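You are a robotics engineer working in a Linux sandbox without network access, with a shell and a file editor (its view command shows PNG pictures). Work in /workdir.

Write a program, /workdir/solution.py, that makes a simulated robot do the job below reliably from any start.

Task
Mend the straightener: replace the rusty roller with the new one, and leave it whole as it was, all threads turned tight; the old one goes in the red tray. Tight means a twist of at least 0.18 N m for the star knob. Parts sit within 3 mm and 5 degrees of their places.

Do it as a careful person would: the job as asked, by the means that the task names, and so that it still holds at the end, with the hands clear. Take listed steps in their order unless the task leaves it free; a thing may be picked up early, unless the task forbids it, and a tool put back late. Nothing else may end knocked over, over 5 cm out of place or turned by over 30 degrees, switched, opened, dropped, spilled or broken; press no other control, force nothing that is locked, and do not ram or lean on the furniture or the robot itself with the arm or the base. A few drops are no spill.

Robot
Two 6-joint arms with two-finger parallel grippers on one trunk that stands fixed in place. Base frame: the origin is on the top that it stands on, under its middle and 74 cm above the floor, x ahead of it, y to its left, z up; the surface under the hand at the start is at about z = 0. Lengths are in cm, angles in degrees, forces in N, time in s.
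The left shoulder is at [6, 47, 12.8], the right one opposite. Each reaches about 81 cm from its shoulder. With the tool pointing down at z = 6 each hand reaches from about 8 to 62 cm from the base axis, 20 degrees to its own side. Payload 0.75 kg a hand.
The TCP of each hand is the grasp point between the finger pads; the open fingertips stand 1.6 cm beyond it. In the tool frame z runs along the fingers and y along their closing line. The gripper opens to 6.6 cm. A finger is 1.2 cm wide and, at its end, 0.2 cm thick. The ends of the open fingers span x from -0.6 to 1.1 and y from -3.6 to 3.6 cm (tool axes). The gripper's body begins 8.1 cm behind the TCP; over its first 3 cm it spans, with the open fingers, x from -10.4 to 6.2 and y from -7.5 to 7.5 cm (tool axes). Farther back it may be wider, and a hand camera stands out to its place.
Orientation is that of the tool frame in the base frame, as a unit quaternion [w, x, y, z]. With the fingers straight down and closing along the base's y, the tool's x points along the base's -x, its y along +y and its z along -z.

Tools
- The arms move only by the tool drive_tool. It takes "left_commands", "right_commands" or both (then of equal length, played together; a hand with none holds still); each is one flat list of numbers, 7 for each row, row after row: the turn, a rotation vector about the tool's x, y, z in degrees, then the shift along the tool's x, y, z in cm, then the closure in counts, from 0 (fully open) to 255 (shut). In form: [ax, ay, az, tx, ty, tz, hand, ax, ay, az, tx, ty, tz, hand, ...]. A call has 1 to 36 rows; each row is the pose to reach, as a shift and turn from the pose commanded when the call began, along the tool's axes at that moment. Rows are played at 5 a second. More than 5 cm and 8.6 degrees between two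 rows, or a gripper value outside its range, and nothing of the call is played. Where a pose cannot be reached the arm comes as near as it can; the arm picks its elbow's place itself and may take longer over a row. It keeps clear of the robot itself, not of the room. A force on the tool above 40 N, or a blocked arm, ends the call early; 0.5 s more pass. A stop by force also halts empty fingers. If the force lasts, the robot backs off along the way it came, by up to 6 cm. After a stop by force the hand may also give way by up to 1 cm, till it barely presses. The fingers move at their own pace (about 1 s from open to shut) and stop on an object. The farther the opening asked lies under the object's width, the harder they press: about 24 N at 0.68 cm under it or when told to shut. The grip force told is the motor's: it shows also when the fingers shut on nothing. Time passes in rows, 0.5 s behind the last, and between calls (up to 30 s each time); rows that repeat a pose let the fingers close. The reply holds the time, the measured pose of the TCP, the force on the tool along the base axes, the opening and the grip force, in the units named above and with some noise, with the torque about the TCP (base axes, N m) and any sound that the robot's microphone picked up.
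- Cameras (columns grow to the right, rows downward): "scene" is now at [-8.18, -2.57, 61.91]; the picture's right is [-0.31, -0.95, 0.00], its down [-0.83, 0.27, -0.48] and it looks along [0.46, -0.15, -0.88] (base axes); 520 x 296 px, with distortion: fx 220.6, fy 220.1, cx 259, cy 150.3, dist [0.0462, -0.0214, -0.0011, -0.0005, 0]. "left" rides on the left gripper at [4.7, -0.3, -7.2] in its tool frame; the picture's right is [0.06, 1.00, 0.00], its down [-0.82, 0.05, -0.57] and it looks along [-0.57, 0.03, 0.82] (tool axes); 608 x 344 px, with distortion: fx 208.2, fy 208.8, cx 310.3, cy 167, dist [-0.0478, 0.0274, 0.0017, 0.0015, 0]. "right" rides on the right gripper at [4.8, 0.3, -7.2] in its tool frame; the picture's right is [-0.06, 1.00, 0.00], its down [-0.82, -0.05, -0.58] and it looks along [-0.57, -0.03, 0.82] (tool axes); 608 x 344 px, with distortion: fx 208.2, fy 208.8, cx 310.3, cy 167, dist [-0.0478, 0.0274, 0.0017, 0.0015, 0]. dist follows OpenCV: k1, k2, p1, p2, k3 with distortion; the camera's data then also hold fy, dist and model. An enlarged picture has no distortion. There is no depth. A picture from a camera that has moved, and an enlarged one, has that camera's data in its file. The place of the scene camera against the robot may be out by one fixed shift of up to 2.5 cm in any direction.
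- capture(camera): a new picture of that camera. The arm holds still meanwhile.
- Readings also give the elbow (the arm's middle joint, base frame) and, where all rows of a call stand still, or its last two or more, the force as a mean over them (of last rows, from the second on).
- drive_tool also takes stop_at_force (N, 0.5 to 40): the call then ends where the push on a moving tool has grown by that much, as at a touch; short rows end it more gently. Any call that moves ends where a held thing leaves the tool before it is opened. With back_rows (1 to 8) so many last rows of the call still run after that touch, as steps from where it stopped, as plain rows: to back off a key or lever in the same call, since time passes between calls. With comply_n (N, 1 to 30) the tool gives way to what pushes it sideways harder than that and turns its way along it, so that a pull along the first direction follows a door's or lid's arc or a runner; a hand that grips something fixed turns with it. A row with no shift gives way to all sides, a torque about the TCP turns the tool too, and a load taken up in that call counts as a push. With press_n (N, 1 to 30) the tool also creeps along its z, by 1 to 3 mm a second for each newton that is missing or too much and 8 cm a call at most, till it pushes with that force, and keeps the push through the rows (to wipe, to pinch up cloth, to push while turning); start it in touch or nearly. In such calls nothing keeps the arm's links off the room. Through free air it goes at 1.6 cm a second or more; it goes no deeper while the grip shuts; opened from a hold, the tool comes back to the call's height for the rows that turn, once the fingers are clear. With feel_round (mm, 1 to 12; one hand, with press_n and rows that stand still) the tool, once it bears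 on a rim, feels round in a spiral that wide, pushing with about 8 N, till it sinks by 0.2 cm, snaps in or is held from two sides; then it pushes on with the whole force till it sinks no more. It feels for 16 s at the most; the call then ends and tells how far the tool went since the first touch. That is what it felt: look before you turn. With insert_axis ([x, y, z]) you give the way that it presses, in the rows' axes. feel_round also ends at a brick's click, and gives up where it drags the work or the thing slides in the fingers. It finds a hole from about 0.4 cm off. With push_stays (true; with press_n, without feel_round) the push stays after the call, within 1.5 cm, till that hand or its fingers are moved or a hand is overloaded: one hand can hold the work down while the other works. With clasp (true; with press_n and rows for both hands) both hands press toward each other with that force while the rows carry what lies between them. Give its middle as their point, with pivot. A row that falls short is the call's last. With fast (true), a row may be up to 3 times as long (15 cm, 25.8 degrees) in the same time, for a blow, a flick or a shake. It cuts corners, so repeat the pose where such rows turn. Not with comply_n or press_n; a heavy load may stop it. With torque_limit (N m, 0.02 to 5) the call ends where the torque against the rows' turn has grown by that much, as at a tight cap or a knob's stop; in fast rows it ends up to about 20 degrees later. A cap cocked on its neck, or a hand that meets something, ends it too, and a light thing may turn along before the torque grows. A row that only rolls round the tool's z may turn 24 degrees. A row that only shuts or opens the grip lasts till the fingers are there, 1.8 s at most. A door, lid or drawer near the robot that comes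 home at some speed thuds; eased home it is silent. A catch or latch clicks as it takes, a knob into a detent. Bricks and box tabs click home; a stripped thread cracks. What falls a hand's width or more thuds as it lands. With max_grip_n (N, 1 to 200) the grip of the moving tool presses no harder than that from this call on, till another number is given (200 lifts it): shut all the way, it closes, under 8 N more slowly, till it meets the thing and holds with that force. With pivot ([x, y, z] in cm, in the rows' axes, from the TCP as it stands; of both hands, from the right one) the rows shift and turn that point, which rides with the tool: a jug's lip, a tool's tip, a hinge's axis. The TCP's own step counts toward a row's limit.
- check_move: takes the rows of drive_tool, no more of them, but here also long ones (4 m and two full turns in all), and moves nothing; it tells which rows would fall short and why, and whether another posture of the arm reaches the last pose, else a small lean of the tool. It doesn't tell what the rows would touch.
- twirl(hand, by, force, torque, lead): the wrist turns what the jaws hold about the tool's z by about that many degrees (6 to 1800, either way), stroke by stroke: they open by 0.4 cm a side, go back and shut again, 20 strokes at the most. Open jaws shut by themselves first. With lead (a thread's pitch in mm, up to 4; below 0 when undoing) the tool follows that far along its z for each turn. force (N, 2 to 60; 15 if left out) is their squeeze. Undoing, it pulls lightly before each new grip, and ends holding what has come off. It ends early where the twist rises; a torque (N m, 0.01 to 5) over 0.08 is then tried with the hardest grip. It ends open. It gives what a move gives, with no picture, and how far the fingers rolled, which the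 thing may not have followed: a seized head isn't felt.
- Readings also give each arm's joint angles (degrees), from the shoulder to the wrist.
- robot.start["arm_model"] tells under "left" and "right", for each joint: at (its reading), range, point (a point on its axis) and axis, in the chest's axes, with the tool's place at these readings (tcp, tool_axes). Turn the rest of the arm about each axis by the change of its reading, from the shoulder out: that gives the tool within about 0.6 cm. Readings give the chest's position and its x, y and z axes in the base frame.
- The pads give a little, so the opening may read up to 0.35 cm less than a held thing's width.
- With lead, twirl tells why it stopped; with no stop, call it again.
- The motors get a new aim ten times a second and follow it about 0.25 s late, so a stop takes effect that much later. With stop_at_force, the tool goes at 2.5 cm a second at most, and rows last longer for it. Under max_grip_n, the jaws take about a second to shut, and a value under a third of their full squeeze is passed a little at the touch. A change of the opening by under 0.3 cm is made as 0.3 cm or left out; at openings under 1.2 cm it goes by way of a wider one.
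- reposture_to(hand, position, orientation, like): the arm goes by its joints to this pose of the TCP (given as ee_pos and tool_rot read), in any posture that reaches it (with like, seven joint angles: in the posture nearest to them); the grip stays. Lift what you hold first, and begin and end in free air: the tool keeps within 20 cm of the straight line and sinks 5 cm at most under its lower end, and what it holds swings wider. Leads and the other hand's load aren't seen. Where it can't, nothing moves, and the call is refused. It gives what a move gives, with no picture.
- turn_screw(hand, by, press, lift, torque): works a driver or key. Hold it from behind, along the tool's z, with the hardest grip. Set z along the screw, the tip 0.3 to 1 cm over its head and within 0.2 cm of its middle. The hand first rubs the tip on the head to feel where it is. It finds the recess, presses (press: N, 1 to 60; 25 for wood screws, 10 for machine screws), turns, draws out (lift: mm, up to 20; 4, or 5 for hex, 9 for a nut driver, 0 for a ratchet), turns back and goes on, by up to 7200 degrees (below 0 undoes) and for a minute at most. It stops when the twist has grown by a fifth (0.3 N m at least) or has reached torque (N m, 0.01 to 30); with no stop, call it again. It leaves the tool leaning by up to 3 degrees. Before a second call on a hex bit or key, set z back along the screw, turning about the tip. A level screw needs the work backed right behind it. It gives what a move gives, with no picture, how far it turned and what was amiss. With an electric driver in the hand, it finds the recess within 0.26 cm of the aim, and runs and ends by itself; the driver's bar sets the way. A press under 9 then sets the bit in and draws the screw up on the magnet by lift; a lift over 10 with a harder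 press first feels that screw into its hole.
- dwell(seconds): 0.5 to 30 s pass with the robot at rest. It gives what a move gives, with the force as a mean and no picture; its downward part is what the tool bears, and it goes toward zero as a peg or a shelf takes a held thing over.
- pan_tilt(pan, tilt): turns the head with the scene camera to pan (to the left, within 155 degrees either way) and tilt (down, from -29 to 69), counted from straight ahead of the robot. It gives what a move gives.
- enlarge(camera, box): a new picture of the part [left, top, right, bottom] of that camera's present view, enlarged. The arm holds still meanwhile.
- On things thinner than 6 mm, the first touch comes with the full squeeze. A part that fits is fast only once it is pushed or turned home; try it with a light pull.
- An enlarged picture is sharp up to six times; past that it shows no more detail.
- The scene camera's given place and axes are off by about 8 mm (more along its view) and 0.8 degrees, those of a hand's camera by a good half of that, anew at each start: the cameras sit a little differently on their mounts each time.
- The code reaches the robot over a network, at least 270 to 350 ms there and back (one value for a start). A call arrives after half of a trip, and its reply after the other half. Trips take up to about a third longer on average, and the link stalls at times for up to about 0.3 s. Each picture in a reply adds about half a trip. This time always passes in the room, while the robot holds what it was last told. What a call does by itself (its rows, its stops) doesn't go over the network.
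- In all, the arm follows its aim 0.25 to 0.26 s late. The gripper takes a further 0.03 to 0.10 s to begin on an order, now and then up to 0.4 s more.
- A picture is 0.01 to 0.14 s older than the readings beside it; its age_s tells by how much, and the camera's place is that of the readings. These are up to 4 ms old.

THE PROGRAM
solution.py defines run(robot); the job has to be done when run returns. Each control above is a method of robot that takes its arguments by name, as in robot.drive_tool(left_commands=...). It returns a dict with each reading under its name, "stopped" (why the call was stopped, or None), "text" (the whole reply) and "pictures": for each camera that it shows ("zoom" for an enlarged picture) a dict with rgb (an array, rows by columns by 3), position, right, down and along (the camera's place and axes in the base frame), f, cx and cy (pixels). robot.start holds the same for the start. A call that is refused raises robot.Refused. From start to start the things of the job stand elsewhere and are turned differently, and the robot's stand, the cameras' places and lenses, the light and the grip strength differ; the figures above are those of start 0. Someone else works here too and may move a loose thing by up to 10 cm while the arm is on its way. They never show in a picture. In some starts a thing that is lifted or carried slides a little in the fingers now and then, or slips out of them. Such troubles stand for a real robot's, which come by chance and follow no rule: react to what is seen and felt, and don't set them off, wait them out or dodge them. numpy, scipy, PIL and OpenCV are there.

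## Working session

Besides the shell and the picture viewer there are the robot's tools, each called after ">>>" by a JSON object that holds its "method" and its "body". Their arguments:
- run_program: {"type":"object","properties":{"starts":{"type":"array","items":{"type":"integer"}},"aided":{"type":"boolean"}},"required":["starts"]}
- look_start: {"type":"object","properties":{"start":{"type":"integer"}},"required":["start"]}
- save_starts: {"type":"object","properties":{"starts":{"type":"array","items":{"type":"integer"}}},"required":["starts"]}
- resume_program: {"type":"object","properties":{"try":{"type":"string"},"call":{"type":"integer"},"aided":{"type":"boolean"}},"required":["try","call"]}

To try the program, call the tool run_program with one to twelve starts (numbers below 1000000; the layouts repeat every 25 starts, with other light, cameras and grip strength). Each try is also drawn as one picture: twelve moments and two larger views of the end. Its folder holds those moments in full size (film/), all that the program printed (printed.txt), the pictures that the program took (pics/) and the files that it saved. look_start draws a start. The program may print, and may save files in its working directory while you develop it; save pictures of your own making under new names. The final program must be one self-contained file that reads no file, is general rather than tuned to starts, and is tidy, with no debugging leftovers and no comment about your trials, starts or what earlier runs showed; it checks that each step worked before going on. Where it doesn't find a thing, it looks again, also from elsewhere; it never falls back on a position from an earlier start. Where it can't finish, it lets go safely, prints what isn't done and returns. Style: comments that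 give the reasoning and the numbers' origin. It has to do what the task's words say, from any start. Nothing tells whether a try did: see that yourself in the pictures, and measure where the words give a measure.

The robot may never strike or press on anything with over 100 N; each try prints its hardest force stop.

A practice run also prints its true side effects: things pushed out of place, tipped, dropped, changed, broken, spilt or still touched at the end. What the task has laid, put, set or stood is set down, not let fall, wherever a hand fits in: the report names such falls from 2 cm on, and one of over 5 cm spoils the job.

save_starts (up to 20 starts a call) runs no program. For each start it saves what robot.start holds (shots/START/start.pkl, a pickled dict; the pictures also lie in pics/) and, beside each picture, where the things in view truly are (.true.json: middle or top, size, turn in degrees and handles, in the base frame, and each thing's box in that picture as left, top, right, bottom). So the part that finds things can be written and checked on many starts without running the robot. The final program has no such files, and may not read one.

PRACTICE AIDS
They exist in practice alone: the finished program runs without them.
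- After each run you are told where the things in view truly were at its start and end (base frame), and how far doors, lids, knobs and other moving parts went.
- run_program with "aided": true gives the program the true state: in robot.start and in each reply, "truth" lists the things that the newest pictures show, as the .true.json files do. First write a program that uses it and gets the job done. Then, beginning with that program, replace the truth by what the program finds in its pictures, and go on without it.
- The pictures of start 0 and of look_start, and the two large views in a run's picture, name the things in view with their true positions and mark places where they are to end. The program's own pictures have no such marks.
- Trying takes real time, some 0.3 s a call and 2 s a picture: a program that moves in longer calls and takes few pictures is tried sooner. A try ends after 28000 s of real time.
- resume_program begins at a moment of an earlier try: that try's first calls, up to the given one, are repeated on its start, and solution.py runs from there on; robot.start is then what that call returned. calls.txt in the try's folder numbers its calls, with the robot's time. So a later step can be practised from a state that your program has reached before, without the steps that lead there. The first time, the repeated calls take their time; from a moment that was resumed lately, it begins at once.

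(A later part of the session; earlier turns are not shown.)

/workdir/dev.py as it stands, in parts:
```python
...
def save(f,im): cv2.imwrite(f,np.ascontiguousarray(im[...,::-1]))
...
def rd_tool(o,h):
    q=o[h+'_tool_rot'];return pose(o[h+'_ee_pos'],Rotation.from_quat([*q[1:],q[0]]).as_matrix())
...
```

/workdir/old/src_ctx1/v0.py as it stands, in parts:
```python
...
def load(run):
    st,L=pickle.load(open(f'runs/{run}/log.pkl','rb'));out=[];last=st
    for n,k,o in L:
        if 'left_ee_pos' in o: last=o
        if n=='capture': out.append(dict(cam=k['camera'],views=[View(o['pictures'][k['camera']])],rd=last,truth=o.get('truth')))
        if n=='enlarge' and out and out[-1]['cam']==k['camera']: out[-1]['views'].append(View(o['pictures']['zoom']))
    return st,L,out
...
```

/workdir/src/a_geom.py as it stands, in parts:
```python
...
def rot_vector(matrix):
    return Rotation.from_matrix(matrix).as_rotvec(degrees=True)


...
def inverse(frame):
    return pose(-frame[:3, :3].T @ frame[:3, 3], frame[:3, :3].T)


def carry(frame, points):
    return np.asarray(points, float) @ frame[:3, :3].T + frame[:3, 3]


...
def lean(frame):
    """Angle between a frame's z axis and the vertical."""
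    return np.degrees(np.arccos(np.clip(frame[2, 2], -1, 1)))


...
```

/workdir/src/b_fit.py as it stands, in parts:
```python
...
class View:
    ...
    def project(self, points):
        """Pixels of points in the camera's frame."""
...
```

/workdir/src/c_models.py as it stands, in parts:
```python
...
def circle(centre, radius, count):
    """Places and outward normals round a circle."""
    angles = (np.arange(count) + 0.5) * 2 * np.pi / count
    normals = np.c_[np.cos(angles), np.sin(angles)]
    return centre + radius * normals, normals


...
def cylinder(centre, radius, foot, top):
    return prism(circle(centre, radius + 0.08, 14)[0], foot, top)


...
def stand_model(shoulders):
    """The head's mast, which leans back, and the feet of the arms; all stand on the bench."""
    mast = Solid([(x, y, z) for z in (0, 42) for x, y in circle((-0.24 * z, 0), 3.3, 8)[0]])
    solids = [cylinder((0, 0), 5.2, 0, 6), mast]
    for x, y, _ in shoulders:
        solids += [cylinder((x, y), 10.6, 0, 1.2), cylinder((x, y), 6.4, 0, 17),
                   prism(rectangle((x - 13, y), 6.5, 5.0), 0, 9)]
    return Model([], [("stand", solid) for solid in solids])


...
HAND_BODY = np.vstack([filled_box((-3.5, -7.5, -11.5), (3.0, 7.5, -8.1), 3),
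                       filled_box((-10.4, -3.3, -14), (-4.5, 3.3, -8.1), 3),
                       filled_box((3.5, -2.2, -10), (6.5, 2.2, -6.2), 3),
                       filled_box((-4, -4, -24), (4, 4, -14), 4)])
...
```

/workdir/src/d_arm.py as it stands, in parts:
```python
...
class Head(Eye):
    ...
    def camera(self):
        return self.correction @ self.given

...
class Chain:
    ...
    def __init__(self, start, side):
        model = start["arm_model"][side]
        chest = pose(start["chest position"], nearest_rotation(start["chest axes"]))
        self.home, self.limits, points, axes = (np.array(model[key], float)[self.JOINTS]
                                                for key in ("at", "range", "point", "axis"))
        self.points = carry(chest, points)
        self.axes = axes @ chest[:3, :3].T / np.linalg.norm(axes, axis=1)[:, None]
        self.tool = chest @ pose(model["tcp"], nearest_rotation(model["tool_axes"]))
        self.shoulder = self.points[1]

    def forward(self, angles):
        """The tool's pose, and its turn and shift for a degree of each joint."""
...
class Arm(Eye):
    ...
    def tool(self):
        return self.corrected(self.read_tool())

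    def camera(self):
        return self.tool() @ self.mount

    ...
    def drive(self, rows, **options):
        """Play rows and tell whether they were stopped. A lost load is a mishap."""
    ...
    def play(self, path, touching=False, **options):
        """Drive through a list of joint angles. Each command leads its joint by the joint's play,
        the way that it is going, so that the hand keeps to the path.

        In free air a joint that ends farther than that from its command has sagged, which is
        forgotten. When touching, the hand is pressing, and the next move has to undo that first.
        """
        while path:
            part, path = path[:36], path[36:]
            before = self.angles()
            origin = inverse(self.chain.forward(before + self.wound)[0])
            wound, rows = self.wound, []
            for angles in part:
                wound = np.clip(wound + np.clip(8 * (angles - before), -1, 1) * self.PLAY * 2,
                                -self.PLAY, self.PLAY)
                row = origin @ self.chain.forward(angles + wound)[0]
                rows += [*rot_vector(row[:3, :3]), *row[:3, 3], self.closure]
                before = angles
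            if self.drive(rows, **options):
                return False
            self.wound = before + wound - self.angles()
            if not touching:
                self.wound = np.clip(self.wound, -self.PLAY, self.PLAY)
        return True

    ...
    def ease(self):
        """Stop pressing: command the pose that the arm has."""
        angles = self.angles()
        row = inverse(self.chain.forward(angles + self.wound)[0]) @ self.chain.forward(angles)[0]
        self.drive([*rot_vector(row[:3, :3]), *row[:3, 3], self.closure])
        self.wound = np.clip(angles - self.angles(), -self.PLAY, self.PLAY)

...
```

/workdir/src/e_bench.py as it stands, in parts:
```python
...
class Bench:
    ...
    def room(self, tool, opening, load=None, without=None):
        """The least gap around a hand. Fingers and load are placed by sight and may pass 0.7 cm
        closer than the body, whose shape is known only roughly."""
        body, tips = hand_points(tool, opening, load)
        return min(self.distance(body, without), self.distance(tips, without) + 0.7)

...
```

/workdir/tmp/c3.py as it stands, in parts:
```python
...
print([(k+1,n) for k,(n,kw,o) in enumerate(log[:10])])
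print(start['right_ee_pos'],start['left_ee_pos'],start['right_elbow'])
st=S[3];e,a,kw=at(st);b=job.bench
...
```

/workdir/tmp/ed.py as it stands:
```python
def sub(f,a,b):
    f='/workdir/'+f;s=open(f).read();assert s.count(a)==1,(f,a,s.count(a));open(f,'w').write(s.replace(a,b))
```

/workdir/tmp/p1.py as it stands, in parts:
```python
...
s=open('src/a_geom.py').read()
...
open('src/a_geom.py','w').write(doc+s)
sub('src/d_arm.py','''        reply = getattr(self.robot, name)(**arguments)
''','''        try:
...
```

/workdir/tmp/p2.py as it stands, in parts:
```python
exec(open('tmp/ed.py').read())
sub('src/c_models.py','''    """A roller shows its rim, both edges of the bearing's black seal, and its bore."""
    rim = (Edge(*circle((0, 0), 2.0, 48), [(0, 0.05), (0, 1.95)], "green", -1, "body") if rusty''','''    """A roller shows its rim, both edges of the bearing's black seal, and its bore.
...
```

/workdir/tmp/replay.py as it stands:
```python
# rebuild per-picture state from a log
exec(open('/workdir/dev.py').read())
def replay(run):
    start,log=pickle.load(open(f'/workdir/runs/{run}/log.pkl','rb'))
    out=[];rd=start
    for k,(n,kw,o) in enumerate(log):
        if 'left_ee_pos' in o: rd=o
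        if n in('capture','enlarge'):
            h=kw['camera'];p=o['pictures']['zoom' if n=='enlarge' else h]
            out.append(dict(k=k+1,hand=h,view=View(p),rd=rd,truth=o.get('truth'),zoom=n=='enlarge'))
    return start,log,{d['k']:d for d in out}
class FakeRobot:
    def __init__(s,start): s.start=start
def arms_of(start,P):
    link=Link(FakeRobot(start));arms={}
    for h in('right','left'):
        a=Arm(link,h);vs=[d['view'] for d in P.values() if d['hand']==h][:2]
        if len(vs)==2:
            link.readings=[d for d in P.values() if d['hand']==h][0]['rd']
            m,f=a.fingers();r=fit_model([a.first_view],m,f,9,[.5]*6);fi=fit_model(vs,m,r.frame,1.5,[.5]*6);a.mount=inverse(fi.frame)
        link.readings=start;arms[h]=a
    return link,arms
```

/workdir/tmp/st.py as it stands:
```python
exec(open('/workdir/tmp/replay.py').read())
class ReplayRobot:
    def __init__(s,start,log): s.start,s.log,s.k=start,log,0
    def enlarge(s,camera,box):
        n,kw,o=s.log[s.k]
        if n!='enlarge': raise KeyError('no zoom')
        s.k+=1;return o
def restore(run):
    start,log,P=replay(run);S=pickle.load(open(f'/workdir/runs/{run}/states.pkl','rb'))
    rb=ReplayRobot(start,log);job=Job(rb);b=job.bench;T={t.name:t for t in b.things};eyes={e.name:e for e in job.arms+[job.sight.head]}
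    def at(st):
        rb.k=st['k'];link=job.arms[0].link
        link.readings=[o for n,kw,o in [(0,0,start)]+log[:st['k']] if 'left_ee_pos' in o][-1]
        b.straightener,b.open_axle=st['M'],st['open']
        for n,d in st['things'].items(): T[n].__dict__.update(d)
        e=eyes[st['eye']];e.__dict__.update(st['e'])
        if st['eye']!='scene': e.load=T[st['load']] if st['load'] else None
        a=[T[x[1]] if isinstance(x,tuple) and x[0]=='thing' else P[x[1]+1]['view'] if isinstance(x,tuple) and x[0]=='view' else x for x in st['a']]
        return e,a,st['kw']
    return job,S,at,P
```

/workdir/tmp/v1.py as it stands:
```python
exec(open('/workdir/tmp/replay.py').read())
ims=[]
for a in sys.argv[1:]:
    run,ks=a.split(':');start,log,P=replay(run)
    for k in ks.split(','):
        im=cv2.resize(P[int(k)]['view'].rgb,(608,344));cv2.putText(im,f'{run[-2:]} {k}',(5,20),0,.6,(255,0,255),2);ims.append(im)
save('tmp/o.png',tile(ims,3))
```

```bash
cd /workdir; grep -v '^ ' runs/016_start73/trace.txt | tail -48 | cut -c1-250
```

```text
[521 1164s] follow right miss[ 0.19 -0.21  0.01  0.25 -0.15  0.05] [ 26.61 -17.27   7.11] h-198.2 lean[-4.58  1.38] F[-4.6 -4.4 -1. ] M[ 0.06 -0.05 -0.07] w4.75
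[522 1164s] orient right True turn[ 0.21 -1.24  6.17] shift[ 0.5  -0.35 -0.15]
[524 1164s] spot right first star knob False [ 25.8  -17.07   0.4 ] r[20.25 39.97 16.23] rel [11.18 -6.9   0.4 ] r[20.48 39.84 15.58] true [([25.9, -17.1, 1.3], 130.0, 44)]
[525 1164s] spot_fallen right first star knob True mid [11.83 -7.1   1.16] lean 45 true [([25.9, -17.1, 1.3], 130.0, 44)]
[529 1174s] settle miss[-0.06 -0.15 -0.05  0.02 -0.04 -0.01] [ 26.79 -17.35   2.19] h-198.0 lean[-4.79  1.59] F[ 1.3 -1.  -3.6] M[-0.06  0.12  0.08] w4.75
[530 1176s] clasp first star knob [ 26.84 -17.2    2.27] h-198.1 lean[-4.3   1.89] F[ 0.5 -2.1 -0.2] M[ 0.11 -0.02  0.03] w3.38
[533 1197s]  follow right miss[-0.31 -0.5   0.19  0.13 -0.13 -0.19] [ 19.92 -32.43   3.77] h-65.4 lean[-15.99  33.77] F[ 1.3 -3.2 11.4] M[-0.49  0.47  0.28] w3.38
[534 1198s]     touch True miss[-0.22 -0.42  0.31  0.11 -0.13 -1.47] [ 19.94 -32.43   3.75] h-65.5 lean[-15.87  33.74] F[ 2.5 -3.1 10.7] M[-0.55  0.56  0.39] w3.38
[534 1198s]  lower miss[-0.22 -0.42  0.31  0.11 -0.13 -1.47] [ 19.94 -32.43   3.75] h-65.5 lean[-15.87  33.74] F[ 2.5 -3.1 10.7] M[-0.55  0.56  0.39] w3.38
[537 1202s]  release first star knob at [ 19.56 -31.72   2.9 ] r[  1.72  -0.33 150.3 ]
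[537 1202s] set_down lean 40
[538 1202s] orient right True turn[-2.88 -2.63  3.83] shift[ 0.28 -0.94 -0.2 ]
[538 1202s] spot right first star knob False [ 19.56 -31.72   2.9 ] r[  1.72  -0.33 150.3 ] rel [  4.76 -21.47   2.9 ] r[  1.71  -0.34 149.62] true [([16.7, -37.1, 1.1], 54.0, 180)]
[539 1210s] follow right miss[-0.07  1.3   0.15 -0.22  0.16 -0.2 ] [ 19.78 -31.88  17.2 ] h48.3 lean[1.3  0.07] F[3.3 2.2 1.6] M[ 0.06  0.04 -0.06] w6.57
[540 1210s] orient right True turn[ 0.13 -0.9   5.74] shift[ 0.65 -0.6   0.02]
[543 1210s] spot right first star knob False [ 19.56 -31.72   2.9 ] r[  1.72  -0.33 150.3 ] rel [  4.76 -21.47   2.9 ] r[  1.71  -0.34 149.62] true [([16.7, -37.1, 1.1], 54.0, 180)]
[549 1210s] spot_fallen right first star knob True mid [  2.79 -27.17   0.94] lean 180 true [([16.7, -37.1, 1.1], 54.0, 180)]
[549 1210s] any_grasp right first star knob [ 18.15 -37.46   1.86] lean 45 grip 0
[549 1210s] any_grasp right first star knob [ 18.15 -37.46   1.86] lean 45 grip 0
[550 1243s] follow right miss[-0.91  0.15 -0.64 -0.13 -0.39 -0.31] [ 18.28 -37.07   7.18] h-181.4 lean[-40.21   1.8 ] F[-4.8 -0.1  0.8] M[ 0.    0.12 -0.06] w4.79
[551 1243s] orient right False turn[-2.88 -2.63  3.83] shift[ 0.28 -0.94 -0.2 ]
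[551 1243s] spot right first star knob False [ 17.65 -37.45   1.99] r[  8.46 179.54   0.32] rel [  2.78 -27.18   1.99] r[  9.53 179.49   0.32] true [([16.7, -37.1, 1.1], 54.0, 180)]
[552 1243s] spot_fallen right first star knob True mid [  3.09 -27.71   1.2 ] lean 177 true [([16.7, -37.1, 1.1], 54.0, 180)]
[554 1249s] settle miss[-0.21 -0.25  0.05 -0.03  0.02 -0.04] [ 18.5  -37.96   2.16] h-182.1 lean[-40.56  -0.83] F[ 1.1 -1.1  1.6] M[ 0.05 -0.15  0.03] w4.79
[555 1250s] clasp first star knob [ 18.4  -37.89   2.17] h-181.8 lean[-40.63  -1.11] F[4.5 1.9 2.8] M[ 0.   -0.09  0.03] w3.38
[558 1270s]  follow right miss[-0.08 -0.36 -0.01  0.07 -0.1  -0.  ] [ 20.48 -32.66   3.75] h-51.5 lean[-23.02  28.68] F[1.2 0.3 2.9] M[0.01 0.06 0.09] w3.38
[559 1271s]     touch True miss[-0.51 -0.1   0.31 -0.01 -0.1  -0.21] [ 20.56 -32.65   2.66] h-51.9 lean[-22.66  29.14] F[0.  0.  8.6] M[-0.08  0.07  0.  ] w3.38
[560 1272s]     touch True miss[-0.87 -0.27  0.66 -0.07 -0.19 -0.41] [ 20.62 -32.56   2.56] h-52.2 lean[-22.61  29.55] F[ 1.6 -0.3 14.2] M[0.07 0.24 0.08] w3.38
[560 1272s]  lower miss[-0.87 -0.27  0.66 -0.07 -0.19 -0.11] [ 20.62 -32.56   2.56] h-52.2 lean[-22.61  29.55] F[ 1.6 -0.3 14.2] M[0.07 0.24 0.08] w3.38
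[563 1277s]  release first star knob at [ 20.71 -32.59   2.14] r[-99.06  53.46  95.97]
[563 1277s] set_down lean 40
[564 1277s] orient right False turn[-2.88 -2.63  3.83] shift[ 0.28 -0.94 -0.2 ]
[564 1277s] spot right first star knob False [ 20.71 -32.59   2.14] r[-99.06  53.46  95.97] rel [  5.9  -22.35   2.14] r[-98.56  53.95  95.54] true [([18.4, -31.9, 1.7], -143.0, 90)]
[567 1277s] spot_fallen right first star knob True mid [  4.54 -22.11   1.68] lean 92 true [([18.4, -31.9, 1.7], -143.0, 90)]
[567 1277s] any_grasp right first star knob [ 18.81 -31.96   2.38] lean 22 grip 0
[567 1277s] any_grasp right first star knob [ 18.81 -31.96   2.38] lean 22 grip 0
[569 1297s] follow right miss[ 0.65 -0.33 -0.46  0.02  0.16  0.21] [ 18.79 -32.12   7.17] h-231.0 lean[21.16 -4.62] F[0.1 0.1 2.1] M[-0.07  0.05 -0.13] w4.79
[570 1297s] orient right True turn[-0.   -0.29  5.52] shift[ 0.12 -0.31  0.04]
[570 1297s] spot right first star knob False [ 19.99 -33.19   1.71] r[-83.72  93.6  121.44] rel [  5.18 -22.95   1.71] r[-82.96  93.86 121.08] true [([18.4, -31.9, 1.7], -143.0, 90)]
[577 1297s] spot_fallen right first star knob True mid [  4.41 -22.15   1.83] lean 90 true [([18.4, -31.9, 1.7], -143.0, 90)]
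[587 1336s] settle miss[ 0.05  0.01  0.25  0.02  0.04 -0.02] [ 18.68 -32.05   2.57] h-233.1 lean[20.29 -3.24] F[ 0.1 -0.8 -3.6] M[0.05 0.07 0.02] w4.79
[588 1338s] clasp first star knob [ 18.74 -31.98   2.62] h-233.1 lean[20.38 -3.03] F[-1.6 -2.   0.8] M[ 0.12  0.   -0.02] w3.42
[590 1343s]  follow right miss[11.54  7.12 -1.6   0.76 -0.32 -0.17] [ 19.49 -32.07   3.89] h-246.4 lean[-12.23  31.94] F[0.7 0.8 7.3] M[-0.73  0.53  0.2 ] w3.42
[591 1344s]     touch True miss[11.48  7.03 -1.63  0.76 -0.32 -1.47] [ 19.49 -32.07   3.89] h-246.4 lean[-12.32  31.98] F[-0.6  0.9  7.4] M[-0.63  0.43  0.07] w3.42
[591 1344s]  lower miss[11.48  7.03 -1.63  0.76 -0.32 -1.47] [ 19.49 -32.07   3.89] h-246.4 lean[-12.32  31.98] F[-0.6  0.9  7.4] M[-0.63  0.43  0.07] w3.42
[591 1344s] Traceback (most recent call last):
Refused: row 1 steps farther than a row can; nothing moved
```

```bash
cd /workdir; export OMP_NUM_THREADS=1 OPENBLAS_NUM_THREADS=1; cat > tmp/q3.py <<'EOF'
exec(open('/workdir/tmp/replay.py').read())
start,log,P=replay('016_start73')
print(start['arm_model']['right']['range'])
for k in (531,532,533,534,535,557,558,559,588,589,590,591):
    n,kw,o=log[k-1]
    print(k,n,len(kw.get('right_commands',[]))//7,o.get('right_joint angles'),o.get('right_elbow'),o.get('right_ee_pos'),o.get('right_contact_force'),[l for l in o['text'].split('\n') if not l.startswith(('left','right','chest','head','time'))][:2])
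EOF
python3 tmp/q3.py; ls runs/016_start73/film
```

```text
[[-175.0, 175.0], [-104.0, 70.0], [0.0, 0.0], [2.0, 178.0], [-175.0, 175.0], [-105.0, 126.0], [-175.0, 175.0]]
531 drive_tool 5 [53.2, 10.6, 0.0, 113.1, 5.2, 58.5, -105.4] [12.8, -37.9, 41.2] [26.13, -17.57, 4.63] [-0.1, -1.6, -4.4] []
532 drive_tool 36 [49.0, -9.1, 0.0, 123.1, 6.3, 86.6, 17.3] [6.71, -46.19, 43.38] [18.49, -29.25, 12.59] [-3.1, -3.2, -0.7] []
533 drive_tool 24 [7.9, -10.2, 0.0, 154.3, 47.8, 57.8, 45.5] [6.6, -46.9, 43.4] [19.35, -32.5, 3.81] [1.3, -3.2, 11.4] []
534 drive_tool 4 [7.9, -10.1, 0.0, 154.3, 47.9, 57.8, 45.5] [6.6, -46.9, 43.4] [19.37, -32.5, 3.79] [2.5, -3.1, 10.7] []
535 drive_tool 1 [8.0, -13.5, 0.0, 154.0, 46.8, 60.3, 49.3] [4.81, -47.21, 43.39] [19.07, -32.38, 5.01] [-0.3, -0.9, -5.3] []
557 drive_tool 36 [35.4, -19.3, 0.0, 133.4, 4.4, 78.3, 1.9] [2.5, -49.49, 43.11] [20.49, -34.84, 11.37] [1.0, 1.5, 2.3] []
558 drive_tool 23 [10.9, -2.2, 0.0, 146.4, 41.1, 65.5, 39.7] [10.7, -46.09, 43.0] [19.6, -32.23, 3.95] [1.2, 0.3, 2.9] []
559 drive_tool 4 [10.5, 0.2, 0.0, 147.0, 42.5, 63.1, 37.1] [12.0, -45.91, 42.81] [19.68, -32.22, 2.86] [0.0, 0.0, 8.6] []
588 drive_tool 1 [72.0, -16.0, 0.0, 153.3, -30.1, 45.6, -25.6] [5.2, -49.41, 43.31] [18.42, -31.87, 2.58] [-1.6, -2.0, 0.8] []
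589 drive_tool 5 [72.0, -20.7, 0.0, 151.2, -27.3, 51.8, -29.7] [4.5, -51.81, 43.0] [18.42, -32.01, 4.83] [1.2, -0.5, -4.8] []
590 drive_tool 15 [12.3, -14.9, 0.0, 156.2, 48.3, 52.8, -131.3] [4.12, -47.4, 43.29] [19.18, -31.95, 3.85] [0.7, 0.8, 7.3] []
591 drive_tool 4 [12.3, -14.8, 0.0, 156.2, 48.3, 52.8, -131.3] [4.12, -47.4, 43.29] [19.18, -31.95, 3.85] [-0.6, 0.9, 7.4] []
00_0s.png
01_34s.png
02_83s.png
03_123s.png
04_192s.png
05_317s.png
06_440s.png
07_684s.png
08_800s.png
09_937s.png
10_1164s.png
11_1344s.png
```

View /workdir/runs/016_start73/film/11_1344s.png

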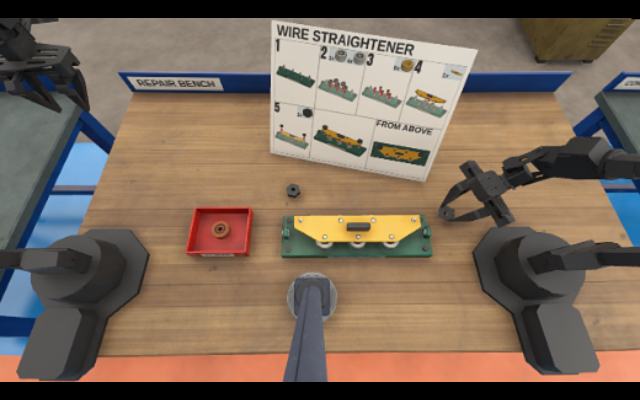

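```bash
cd /workdir; export OMP_NUM_THREADS=1 OPENBLAS_NUM_THREADS=1; cat > tmp/q4.py <<'EOF'
import pickle,glob,numpy as np
for d in sorted(glob.glob('runs/01[3-6]_start*')):
    try: start,log=pickle.load(open(d+'/log.pkl','rb'))
    except Exception as e: continue
    out=[]
    for h in('right','left'):
        A=[(o[h+'_joint angles'],o[h+'_contact_force']) for n,kw,o in log if h+'_joint angles' in o]
        J=np.array([a for a,f in A]);k=J[:,3].argmax();out.append(f"{h} max elbow {J[k,3]:.0f} F{A[k][1]}")
    print(d,*out,flush=True)
EOF
timeout 500 python3 tmp/q4.py
```

```text
runs/013_start37 right max elbow 147 F[-2.6, -5.8, 16.2] left max elbow 144 F[-0.7, -4.8, 7.7]
runs/013_start39 right max elbow 146 F[0.9, 1.3, 3.0] left max elbow 137 F[-1.4, 7.2, 12.5]
runs/013_start40 right max elbow 151 F[-2.3, -2.5, 11.7] left max elbow 137 F[-1.2, 5.6, 16.6]
runs/013_start41 right max elbow 149 F[0.2, 0.1, 6.9] left max elbow 137 F[-0.1, 1.0, 8.0]
runs/013_start42 right max elbow 142 F[-8.0, -0.9, 26.8] left max elbow 137 F[-1.0, 3.3, 8.5]
runs/013_start43 right max elbow 136 F[-0.5, 0.4, 9.9] left max elbow 109 F[2.7, 1.2, -2.4]
runs/013_start44 right max elbow 150 F[2.2, 0.7, 1.6] left max elbow 137 F[-0.3, 3.3, 11.8]
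runs/013_start45 right max elbow 150 F[-8.0, 0.3, 17.9] left max elbow 144 F[-0.9, 1.4, 8.1]
runs/013_start46 right max elbow 148 F[0.0, 0.5, 15.2] left max elbow 136 F[-3.8, 1.7, 21.3]
runs/013_start47 right max elbow 147 F[-1.8, -3.4, 17.9] left max elbow 143 F[-0.7, 2.8, 7.2]
runs/013_start48 right max elbow 147 F[-5.9, -2.1, 27.3] left max elbow 109 F[-0.6, -0.1, 0.0]
runs/013_start49 right max elbow 147 F[-0.7, 3.2, -0.6] left max elbow 144 F[-2.7, 2.2, 18.9]
runs/014_start50 right max elbow 149 F[2.0, 1.1, 4.5] left max elbow 138 F[0.5, -2.5, 1.1]
runs/014_start51 right max elbow 150 F[-0.4, 1.6, 3.2] left max elbow 137 F[-0.2, 0.2, 5.1]
runs/014_start52 right max elbow 154 F[2.2, -2.9, 19.1] left max elbow 137 F[-1.2, 4.3, 12.8]
runs/014_start53 right max elbow 155 F[1.2, 1.1, -3.1] left max elbow 136 F[0.3, -1.5, 1.5]
runs/014_start54 right max elbow 141 F[-0.5, 0.0, 7.5] left max elbow 137 F[-0.7, 1.3, 9.4]
runs/014_start55 right max elbow 156 F[0.2, 1.4, 2.6] left max elbow 136 F[-1.8, 5.5, 13.8]
runs/014_start56 right max elbow 142 F[0.9, -0.8, 6.3] left max elbow 138 F[-0.1, -2.0, 3.9]
runs/014_start57 right max elbow 108 F[-0.6, -0.8, -0.1] left max elbow 108 F[-5.2, -0.6, -2.3]
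runs/014_start58 right max elbow 108 F[-0.3, -0.3, -0.3] left max elbow 106 F[0.5, 0.1, -0.5]
runs/014_start59 right max elbow 144 F[1.3, 2.8, 0.3] left max elbow 135 F[-0.9, -0.1, 2.1]
runs/014_start60 right max elbow 157 F[0.2, -2.3, 11.3] left max elbow 137 F[0.1, 1.6, 6.0]
runs/014_start61 right max elbow 131 F[-2.3, -4.5, -1.3] left max elbow 110 F[1.9, -2.2, 0.0]
runs/015_start62 right max elbow 140 F[-1.3, 0.2, 1.2] left max elbow 108 F[0.9, -0.3, 0.4]
runs/015_start63 right max elbow 108 F[3.9, 0.3, 0.8] left max elbow 97 F[-0.7, -0.3, 3.0]
runs/015_start64 right max elbow 131 F[0.0, 1.3, 2.4] left max elbow 110 F[0.5, 0.1, 0.6]
runs/015_start65 right max elbow 138 F[-0.9, 0.7, 8.0] left max elbow 109 F[1.0, 0.1, -1.5]
runs/015_start66 right max elbow 137 F[-0.3, -0.1, 2.0] left max elbow 109 F[1.4, -0.2, 0.1]
runs/015_start67 right max elbow 133 F[1.0, -0.9, 1.9] left max elbow 109 F[-4.8, -0.8, -4.1]
runs/015_start68 right max elbow 131 F[-0.3, 0.5, -3.2] left max elbow 109 F[1.4, 0.0, 0.2]
runs/015_start69 right max elbow 147 F[-0.5, -0.7, 0.1] left max elbow 109 F[-0.2, -0.5, -4.1]
runs/016_start70 right max elbow 108 F[2.4, 1.4, 0.5] left max elbow 120 F[-0.5, -1.3, 3.9]
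runs/016_start71 right max elbow 136 F[-1.3, -1.5, 16.8] left max elbow 124 F[0.9, 5.8, 10.4]
runs/016_start72 right max elbow 108 F[3.2, 1.2, -0.6] left max elbow 108 F[-0.5, 0.3, 0.3]
runs/016_start73 right max elbow 156 F[0.7, 0.8, 7.3] left max elbow 139 F[-3.9, 4.2, 12.4]
```

```bash
cd /workdir; export OMP_NUM_THREADS=1 OPENBLAS_NUM_THREADS=1; cat > tmp/q5.py <<'EOF'
exec(open('/workdir/tmp/st.py').read())
job,S,at,P=restore('016_start73')
sc=[s for s in S if s['eye']=='scene'][-1];e,a,kw=at(sc);v=[d for d in P.values() if d['hand']=='scene' and not d['zoom']][-1]['view'];C=e.camera()
print(v.size,C)
e,a,kw=at(S[-1]);arm=e
start,log=pickle.load(open('runs/016_start73/log.pkl','rb'));arm.link.readings=log[589][2]
T=arm.tool();print(T,job.bench.room(T,4.8))
im=cv2.imread('runs/016_start73/film/11_1344s.png')[...,::-1];print(im.shape)
im=im[18:382];s=640/520*3;im=cv2.resize(im,None,fx=3,fy=3,interpolation=cv2.INTER_CUBIC)
def dot(p,c):
    for u in v.project(carry(inverse(C),p)): cv2.circle(im,(int((u[0]+.5)*s),int((u[1]+.5)*s)),2,c,-1)
dot(carry(T,HAND_BODY),(0,255,0))
for n,so in job.bench.stand.solids: dot(so.corners,(255,0,255))
save('tmp/o.png',im[350:1050,1100:])
EOF
python3 tmp/q5.py
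```

```text
[520 296] [[ 0.   -0.91  0.42 -5.52]
 [-1.   -0.   -0.01 -1.29]
 [ 0.01 -0.42 -0.91 62.35]
 [ 0.    0.    0.    1.  ]]
[[  0.34  -0.92  -0.21  19.49]
 [ -0.73  -0.4    0.56 -32.07]
 [ -0.6   -0.03  -0.8    3.89]
 [  0.     0.     0.     1.  ]] 0.8018104096399954
(400, 640, 3)
```

View /workdir/tmp/o.png

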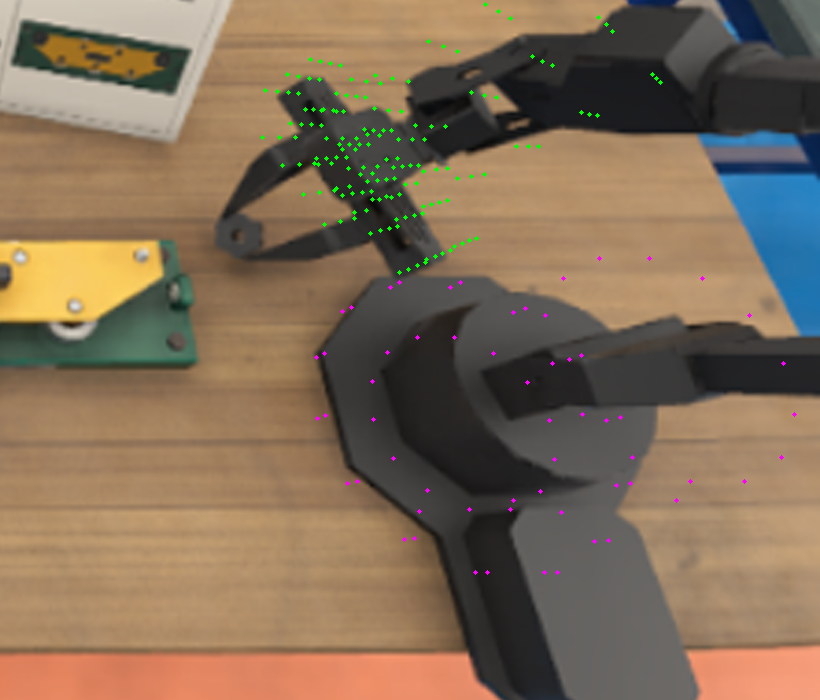

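```bash
cd /workdir; export OMP_NUM_THREADS=1 OPENBLAS_NUM_THREADS=1; cat > tmp/q6.py <<'EOF'
exec(open('/workdir/dev.py').read())
for d in sorted(glob.glob('runs/01[346]_start*')):
    try: start,log=pickle.load(open(d+'/log.pkl','rb'))
    except Exception as e: continue
    R=[]
    for k,(n,kw,o) in enumerate(log):
        if n=='drive_tool' and 'right_commands' in kw:
            T=rd_tool(o,'right');p=carry(T,HAND_BODY);r=np.hypot(p[:,0]-6,p[:,1]+47);i=r.argmin()
            R.append((r[i],k+1,p[i],HAND_BODY[i],180-lean(T),o['right_contact_force'],o['right_wrist_torque'],o['right_joint angles']))
    R.sort(key=lambda x:x[0])
    for x in R[:1 if '73' not in d else 8]: print(d[5:],f'{x[0]:.1f}',*x[1:4],f'lean {x[4]:.0f}',*x[5:],flush=True)
EOF
timeout 570 python3 tmp/q6.py
```

```text
013_start37 14.6 179 [ 15.25 -35.67  13.12] [ -3.5   7.5 -11.5] lean 3 [0.1, 0.7, 3.0] [-0.05, 0.12, -0.08] [47.9, -7.7, 0.0, 143.8, -4.1, 43.3, -104.1]
013_start39 13.1 278 [ 18.06 -41.84  13.89] [  3.    7.5 -11.5] lean 2 [0.2, 0.7, 1.2] [0.01, -0.07, -0.04] [23.4, -11.8, 0.0, 146.1, -3.2, 45.5, -63.9]
013_start40 12.0 305 [ 14.67 -38.75  17.31] [  6.5   2.2 -10. ] lean 5 [3.2, 4.1, 0.3] [-0.04, 0.06, 0.04] [45.6, -25.4, 0.0, 145.3, 5.7, 59.1, -32.4]
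013_start41 13.6 304 [ 11.83 -34.73  13.43] [  3.    7.5 -11.5] lean 3 [0.2, 0.1, 6.9] [-0.13, 0.08, -0.06] [48.0, -13.4, 0.0, 148.7, 2.6, 42.6, -43.8]
013_start42 15.0 134 [ 20.37 -42.84  15.47] [ 3.   7.5 -8.1] lean 1 [-0.8, 0.1, -3.3] [-0.02, -0.05, -0.03] [18.8, -15.3, 0.0, 137.7, -1.1, 58.4, -71.5]
013_start43 15.7 125 [ 13.69 -33.31  22.73] [-10.4  -3.3 -14. ] lean 2 [0.4, 0.8, 1.8] [0.13, 0.0, 0.07] [69.1, -11.7, 0.0, 130.4, -1.1, 59.7, 151.2]
013_start44 12.4 316 [ 15.06 -38.58   8.35] [ 6.5  2.2 -6.2] lean 2 [2.2, 0.7, 1.6] [-0.06, 0.02, 0.05] [45.1, -15.0, 0.0, 150.0, 2.5, 45.3, -27.9]
013_start45 11.2 157 [ 17.21 -46.51  10.46] [ 3.   7.5 -8.1] lean 4 [-8.0, 0.3, 17.9] [-0.01, 0.09, -0.04] [8.2, -16.2, 0.0, 150.1, 5.2, 46.0, -85.4]
013_start46 11.3 210 [ -1.84 -38.92   9.31] [ 6.5 -2.2 -6.2] lean 20 [0.0, 0.5, 15.2] [-0.07, -0.48, 0.06] [118.1, -6.7, 0.0, 147.5, 10.4, 57.5, 21.5]
013_start47 13.9 296 [ 12.12 -34.56  17.34] [  6.5   0.  -10. ] lean 3 [1.2, 3.8, 0.0] [-0.02, 0.02, -0.12] [61.8, -21.1, 0.0, 142.5, 2.9, 58.7, -1.0]
013_start48 12.8 158 [ 18.12 -43.02  12.12] [-1.33  7.5  -8.1 ] lean 3 [1.0, 1.0, -0.5] [0.07, 0.09, -0.09] [13.7, -14.7, 0.0, 145.7, 2.7, 51.3, -97.7]
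013_start49 13.9 266 [ 13.01 -34.96  17.  ] [  6.5  -2.2 -10. ] lean 2 [1.1, 5.8, 0.1] [-0.04, 0.06, 0.03] [66.6, -21.1, 0.0, 142.9, -0.9, 56.8, 6.3]
014_start50 13.2 317 [ 15.76 -38.09  16.99] [  6.5   2.2 -10. ] lean 2 [-1.1, 0.9, 2.7] [-0.08, 0.01, -0.08] [46.7, -22.2, 0.0, 143.8, 1.5, 57.2, -29.9]
014_start51 12.7 313 [ 15.02 -37.99  16.98] [  6.5   2.2 -10. ] lean 3 [2.5, 5.0, 0.8] [-0.05, 0.09, -0.12] [47.5, -24.0, 0.0, 144.7, 1.4, 56.3, -26.2]
014_start52 10.7 220 [  0.7  -37.72   7.84] [ 6.5  0.  -6.2] lean 1 [2.2, -2.9, 19.1] [-0.4, 0.25, 0.07] [120.5, -17.6, 0.0, 153.8, 0.5, 44.6, -2.2]
014_start53 8.3 220 [  6.39 -38.69  12.98] [ 6.5  0.  -6.2] lean 1 [0.7, 3.9, 1.8] [-0.1, -0.01, 0.09] [90.5, -32.7, 0.0, 151.8, -1.2, 61.7, -1.2]
014_start54 15.0 85 [ 13.48 -33.97  16.82] [-10.4  -3.3  -8.1] lean 4 [1.9, 0.7, 3.1] [0.05, -0.08, 0.07] [65.4, -10.2, 0.0, 130.7, 2.8, 62.7, 151.0]
014_start55 7.7 210 [  5.82 -39.25  13.71] [ 6.5  2.2 -6.2] lean 8 [1.2, 3.4, 1.4] [-0.1, 0.01, 0.1] [85.0, -29.4, 0.0, 150.2, -3.0, 67.1, -4.9]
014_start56 15.2 141 [ 10.32 -32.46  19.66] [-10.4   3.3  -8.1] lean 1 [-0.2, 0.9, -4.1] [0.05, -0.06, -0.05] [67.0, -14.0, 0.0, 127.6, 1.1, 67.2, -155.0]
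014_start57 21.6 7 [ 27.64 -46.91  27.95] [ 6.5  0.  -6.2] lean 1 [0.0, 0.5, 2.7] [-0.06, 0.07, -0.07] [-0.1, -14.3, 0.0, 107.6, 0.5, 87.5, -0.3]
014_start58 21.6 7 [ 27.61 -46.91  28.11] [ 6.5  0.  -6.2] lean 1 [-0.5, 1.5, 1.7] [-0.05, 0.08, -0.06] [0.0, -14.3, 0.0, 107.3, 0.3, 87.9, 0.0]
014_start59 15.0 295 [ 20.86 -48.72  15.35] [ 3.   7.5 -8.1] lean 1 [0.9, 1.4, 2.3] [0.04, 0.09, -0.07] [2.3, -15.7, 0.0, 138.5, 0.2, 58.7, -85.3]
014_start60 9.0 219 [  9.7  -38.8   16.35] [  6.5   0.  -10. ] lean 2 [1.2, -0.5, 1.6] [0.0, 0.01, 0.11] [67.4, -31.6, 0.0, 151.7, 1.6, 59.0, -4.9]
014_start61 15.9 102 [ 13.95 -33.24  22.39] [-10.4  -3.3 -14. ] lean 2 [1.7, 1.8, 2.9] [-0.01, 0.02, 0.06] [69.2, -10.6, 0.0, 130.7, -2.6, 59.4, 151.3]
016_start70 21.5 9 [ 27.48 -47.03  28.33] [ 6.5  0.  -6.2] lean 1 [6.1, 1.0, 3.0] [-0.04, 0.11, -0.07] [-0.4, -14.8, 0.0, 107.3, 0.7, 87.9, -0.4]
016_start71 15.5 133 [ 13.41 -33.36  22.55] [-10.4  -3.3 -14. ] lean 2 [0.8, -0.1, -1.3] [0.08, 0.04, 0.05] [69.2, -11.5, 0.0, 130.8, -1.1, 59.5, 152.4]
016_start72 21.4 8 [ 27.4  -46.99  27.99] [ 6.5  0.  -6.2] lean 1 [4.5, 1.0, 1.4] [-0.05, 0.1, -0.11] [-0.4, -14.9, 0.0, 108.0, 0.9, 87.4, -0.5]
016_start73 9.5 590 [ 14.71 -43.13  11.09] [  3.    7.5 -11.5] lean 37 [0.7, 0.8, 7.3] [-0.73, 0.53, 0.2] [12.3, -14.9, 0.0, 156.2, 48.3, 52.8, -131.3]
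016_start73 9.5 591 [ 14.73 -43.14  11.09] [  3.    7.5 -11.5] lean 37 [-0.6, 0.9, 7.4] [-0.63, 0.43, 0.07] [12.3, -14.8, 0.0, 156.2, 48.3, 52.8, -131.3]
016_start73 9.7 535 [ 14.93 -43.2   10.51] [-3.5 -7.5 -9.8] lean 41 [-0.3, -0.9, -5.3] [0.02, -0.11, -0.04] [8.0, -13.5, 0.0, 154.0, 46.8, 60.3, 49.3]
016_start73 9.7 536 [ 14.98 -43.21  10.64] [-3.5 -7.5 -9.8] lean 41 [-0.5, -0.8, -3.9] [-0.07, -0.08, -0.01] [8.0, -13.7, 0.0, 153.9, 46.7, 60.6, 49.4]
016_start73 9.9 537 [ 15.47 -44.19  17.19] [ -3.5  -7.5 -11.5] lean 40 [-0.4, 0.8, -5.1] [0.03, -0.11, -0.03] [8.0, -24.5, 0.0, 148.6, 42.2, 71.3, 60.7]
016_start73 10.0 534 [ 15.31 -43.34   9.31] [-3.5 -7.5 -9.8] lean 40 [2.5, -3.1, 10.7] [-0.55, 0.56, 0.39] [7.9, -10.1, 0.0, 154.3, 47.9, 57.8, 45.5]
016_start73 10.0 533 [ 15.32 -43.36   9.32] [-3.5 -7.5 -9.8] lean 40 [1.3, -3.2, 11.4] [-0.49, 0.47, 0.28] [7.9, -10.2, 0.0, 154.3, 47.8, 57.8, 45.5]
016_start73 10.2 568 [  9.33 -37.4   14.84] [ 3.   7.5 -8.1] lean 23 [1.2, 0.5, 3.3] [-0.05, 0.07, -0.14] [72.5, -24.9, 0.0, 146.7, -23.9, 66.4, -25.1]
```

```bash
cd /workdir; export OMP_NUM_THREADS=1 OPENBLAS_NUM_THREADS=1; cat > tmp/p3.py <<'EOF'
exec(open('tmp/ed.py').read())
sub('src/c_models.py','''    """The head's mast, which leans back, and the feet of the arms; all stand on the bench."""''','''    """The head's mast, which leans back, and the feet of the arms; all stand on the bench.
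    Low down, a hand has to keep 2 cm farther from an arm's column than its looks suggest."""''')
sub('src/c_models.py','''cylinder((x, y), 10.6, 0, 1.2), cylinder((x, y), 6.4, 0, 17),''','''cylinder((x, y), 10.6, 0, 1.2), cylinder((x, y), 8.5, 0, 11), cylinder((x, y), 6.4, 0, 17),''')
sub('src/d_arm.py','''        row = inverse(self.chain.forward(angles + self.wound)[0]) @ self.chain.forward(angles)[0]
        self.drive([*rot_vector(row[:3, :3]), *row[:3, 3], self.closure])
''','''        back = inverse(self.chain.forward(angles + self.wound)[0]) @ self.chain.forward(angles)[0]
        row = np.r_[rot_vector(back[:3, :3]), back[:3, 3]]
        count = int(np.abs(row).max() / 2.5) + 1
        self.drive([value for k in range(1, count + 1) for value in (*row * k / count, self.closure)])
''')
sub('src/d_arm.py','''        while path:
            part, path''','''        while path:
            if np.abs(self.wound).max() > 4:  # more than a row could take up on the side
                self.ease()
            part, path''')
EOF
python3 tmp/p3.py; grep -v '^ ' runs/016_start72/trace.txt | sed -n '/DROP/,$p' | cut -c1-220 | head -40; python3 tmp/v1.py 016_start72:68,79 016_start71:168,175 016_start70:88,97
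```

```text
[61 124s]   DROP second star knob at [12.63 11.16 12.09]
[65 134s] orient left True turn[-2.83 -1.03  0.29] shift[-0.16  0.27  0.17]
[66 134s] spot left second star knob False [12.54 11.42  0.  ] r[  0.    0.  -45.2] rel [-1.91 15.95  0.  ] r[  0.     0.   -44.98] true [([12.0, 6.7, 3.1], 143.0, 0)]
[67 141s] follow left miss[ 0.13  0.16 -0.04  0.07 -0.04 -0.06] [12.47 11.46 17.06] h-79.5 lean[ 0.16 -0.13] F[-1.2  6.  -2.6] M[-0.1   0.05  0.08] w6.6
[68 141s] orient left True turn[-1.86 -0.74  0.22] shift[0.   0.09 0.06]
[71 141s] spot left second star knob False [12.54 11.42  0.  ] r[  0.    0.  -45.2] rel [-1.91 15.95  0.  ] r[  0.     0.   -44.98] true [([12.0, 6.7, 3.1], 143.0, 0)]
[77 141s] spot_fallen left second star knob False mid [-1.91 15.95  1.05] lean 0 true [([12.0, 6.7, 3.1], 143.0, 0)]
[78 186s] follow left miss[ 0.02 -0.15  0.34 -0.03  0.05 -0.05] [12.58 11.37 17.05] h5.1 lean[-0.15 -0.02] F[ 0.2  4.2 -1.8] M[ 0.1   0.07 -0.07] w6.6
[79 186s] orient left True turn[-3.06 -1.04  0.22] shift[-0.16  0.35  0.16]
[80 186s] spot left second star knob False [12.54 11.42  0.  ] r[  0.    0.  -45.2] rel [-1.91 15.95  0.  ] r[  0.     0.   -44.98] true [([12.0, 6.7, 3.1], 143.0, 0)]
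[86 186s] spot_fallen left second star knob False mid [-1.91 15.95  1.05] lean 0 true [([12.0, 6.7, 3.1], 143.0, 0)]
[87 238s] follow left miss[-0.13  0.22 -0.29 -0.03  0.04  0.14] [12.57 11.38 16.86] h-164.3 lean[0.22 0.13] F[ 0.9 -4.6  0.1] M[-0.01  0.04  0.05] w6.6
[88 238s] orient left True turn[-1.3  -0.89  0.22] shift[-0.09 -0.11  0.05]
[93 238s] spot left second star knob False [12.54 11.42  0.  ] r[  0.    0.  -45.2] rel [-1.91 15.95  0.  ] r[  0.     0.   -44.98] true [([12.0, 6.7, 3.1], 143.0, 0)]
[99 238s] spot_fallen left second star knob False mid [-1.91 15.95  1.05] lean 0 true [([12.0, 6.7, 3.1], 143.0, 0)]
[100 283s] follow left miss[ 1.47 -1.07  0.63  0.02  0.29  0.57] [33.96 46.71 21.43] h-0.6 lean[-1.08 -1.47] F[ 4.4 -0.6  1.5] M[-0.04 -0.09 -0.05] w6.6
[106 284s] spot scene second star knob False [12.54 11.42  0.  ] r[  0.    0.  -45.2] rel [-1.91 15.95  0.  ] r[  0.     0.   -44.98] true [([12.0, 6.7, 3.1], 143.0, 0)]
[109 284s] spot scene second star knob False [12.54 11.42  0.  ] r[  0.    0.  -45.2] rel [-1.91 15.95  0.  ] r[  0.     0.   -44.98] true [([12.0, 6.7, 3.1], 143.0, 0)]
[116 284s] spot_fallen scene second star knob False mid [-1.91 15.95  1.05] lean 0 true [([12.0, 6.7, 3.1], 143.0, 0)]
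[123 284s] spot_fallen scene second star knob False mid [-1.91 15.95  1.05] lean 0 true [([12.0, 6.7, 3.1], 143.0, 0)]
[130 284s] spot_fallen scene second star knob False mid [-1.91 15.95  1.05] lean 0 true [([12.0, 6.7, 3.1], 143.0, 0)]
[137 284s] spot_fallen scene second star knob False mid [-1.91 15.95  1.05] lean 0 true [([12.0, 6.7, 3.1], 143.0, 0)]
[144 284s] spot_fallen scene second star knob False mid [-1.91 15.95  1.05] lean 0 true [([12.0, 6.7, 3.1], 143.0, 0)]
[151 284s] spot_fallen scene second star knob False mid [-1.91 15.95  1.05] lean 0 true [([12.0, 6.7, 3.1], 143.0, 0)]
[158 284s] spot_fallen scene second star knob False mid [-1.91 15.95  1.05] lean 0 true [([12.0, 6.7, 3.1], 143.0, 0)]
[164 461s] spot scene second star knob False [12.54 11.42  0.  ] r[  0.    0.  -45.2] rel [-1.91 15.95  0.  ] r[  0.     0.   -44.98] true [([12.0, 6.7, 3.1], 143.0, 0)]
[167 461s] spot scene second star knob False [12.54 11.42  0.  ] r[  0.    0.  -45.2] rel [-1.91 15.95  0.  ] r[  0.     0.   -44.98] true [([12.0, 6.7, 3.1], 143.0, 0)]
[174 461s] spot_fallen scene second star knob False mid [-1.91 15.95  1.05] lean 0 true [([12.0, 6.7, 3.1], 143.0, 0)]
[181 461s] spot_fallen scene second star knob False mid [-1.91 15.95  1.05] lean 0 true [([12.0, 6.7, 3.1], 143.0, 0)]
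[188 461s] spot_fallen scene second star knob False mid [-1.91 15.95  1.05] lean 0 true [([12.0, 6.7, 3.1], 143.0, 0)]
[195 461s] spot_fallen scene second star knob False mid [-1.91 15.95  1.05] lean 0 true [([12.0, 6.7, 3.1], 143.0, 0)]
[204 576s] spot scene second star knob False [12.54 11.42  0.  ] r[  0.    0.  -45.2] rel [-1.91 15.95  0.  ] r[  0.     0.   -44.98] true [([12.0, 6.7, 3.1], 143.0, 0)]
[207 576s] spot scene second star knob False [12.54 11.42  0.  ] r[  0.    0.  -45.2] rel [-1.91 15.95  0.  ] r[  0.     0.   -44.98] true [([12.0, 6.7, 3.1], 143.0, 0)]
[214 576s] spot_fallen scene second star knob False mid [-1.91 15.95  1.05] lean 0 true [([12.0, 6.7, 3.1], 143.0, 0)]
[220 576s] spot_fallen scene second star knob False mid [-1.91 15.95  1.05] lean 0 true [([12.0, 6.7, 3.1], 143.0, 0)]
[227 576s] spot_fallen scene second star knob False mid [-1.91 15.95  1.05] lean 0 true [([12.0, 6.7, 3.1], 143.0, 0)]
[232 576s] spot_fallen scene second star knob False mid [-1.91 15.95  1.05] lean 0 true [([12.0, 6.7, 3.1], 143.0, 0)]
[238 576s] spot_fallen scene second star knob False mid [-1.91 15.95  1.05] lean 0 true [([12.0, 6.7, 3.1], 143.0, 0)]
[245 576s] spot_fallen scene second star knob False mid [-1.91 15.95  1.05] lean 0 true [([12.0, 6.7, 3.1], 143.0, 0)]
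[252 576s] spot_fallen scene second star knob False mid [-1.91 15.95  1.05] lean 0 true [([12.0, 6.7, 3.1], 143.0, 0)]
```

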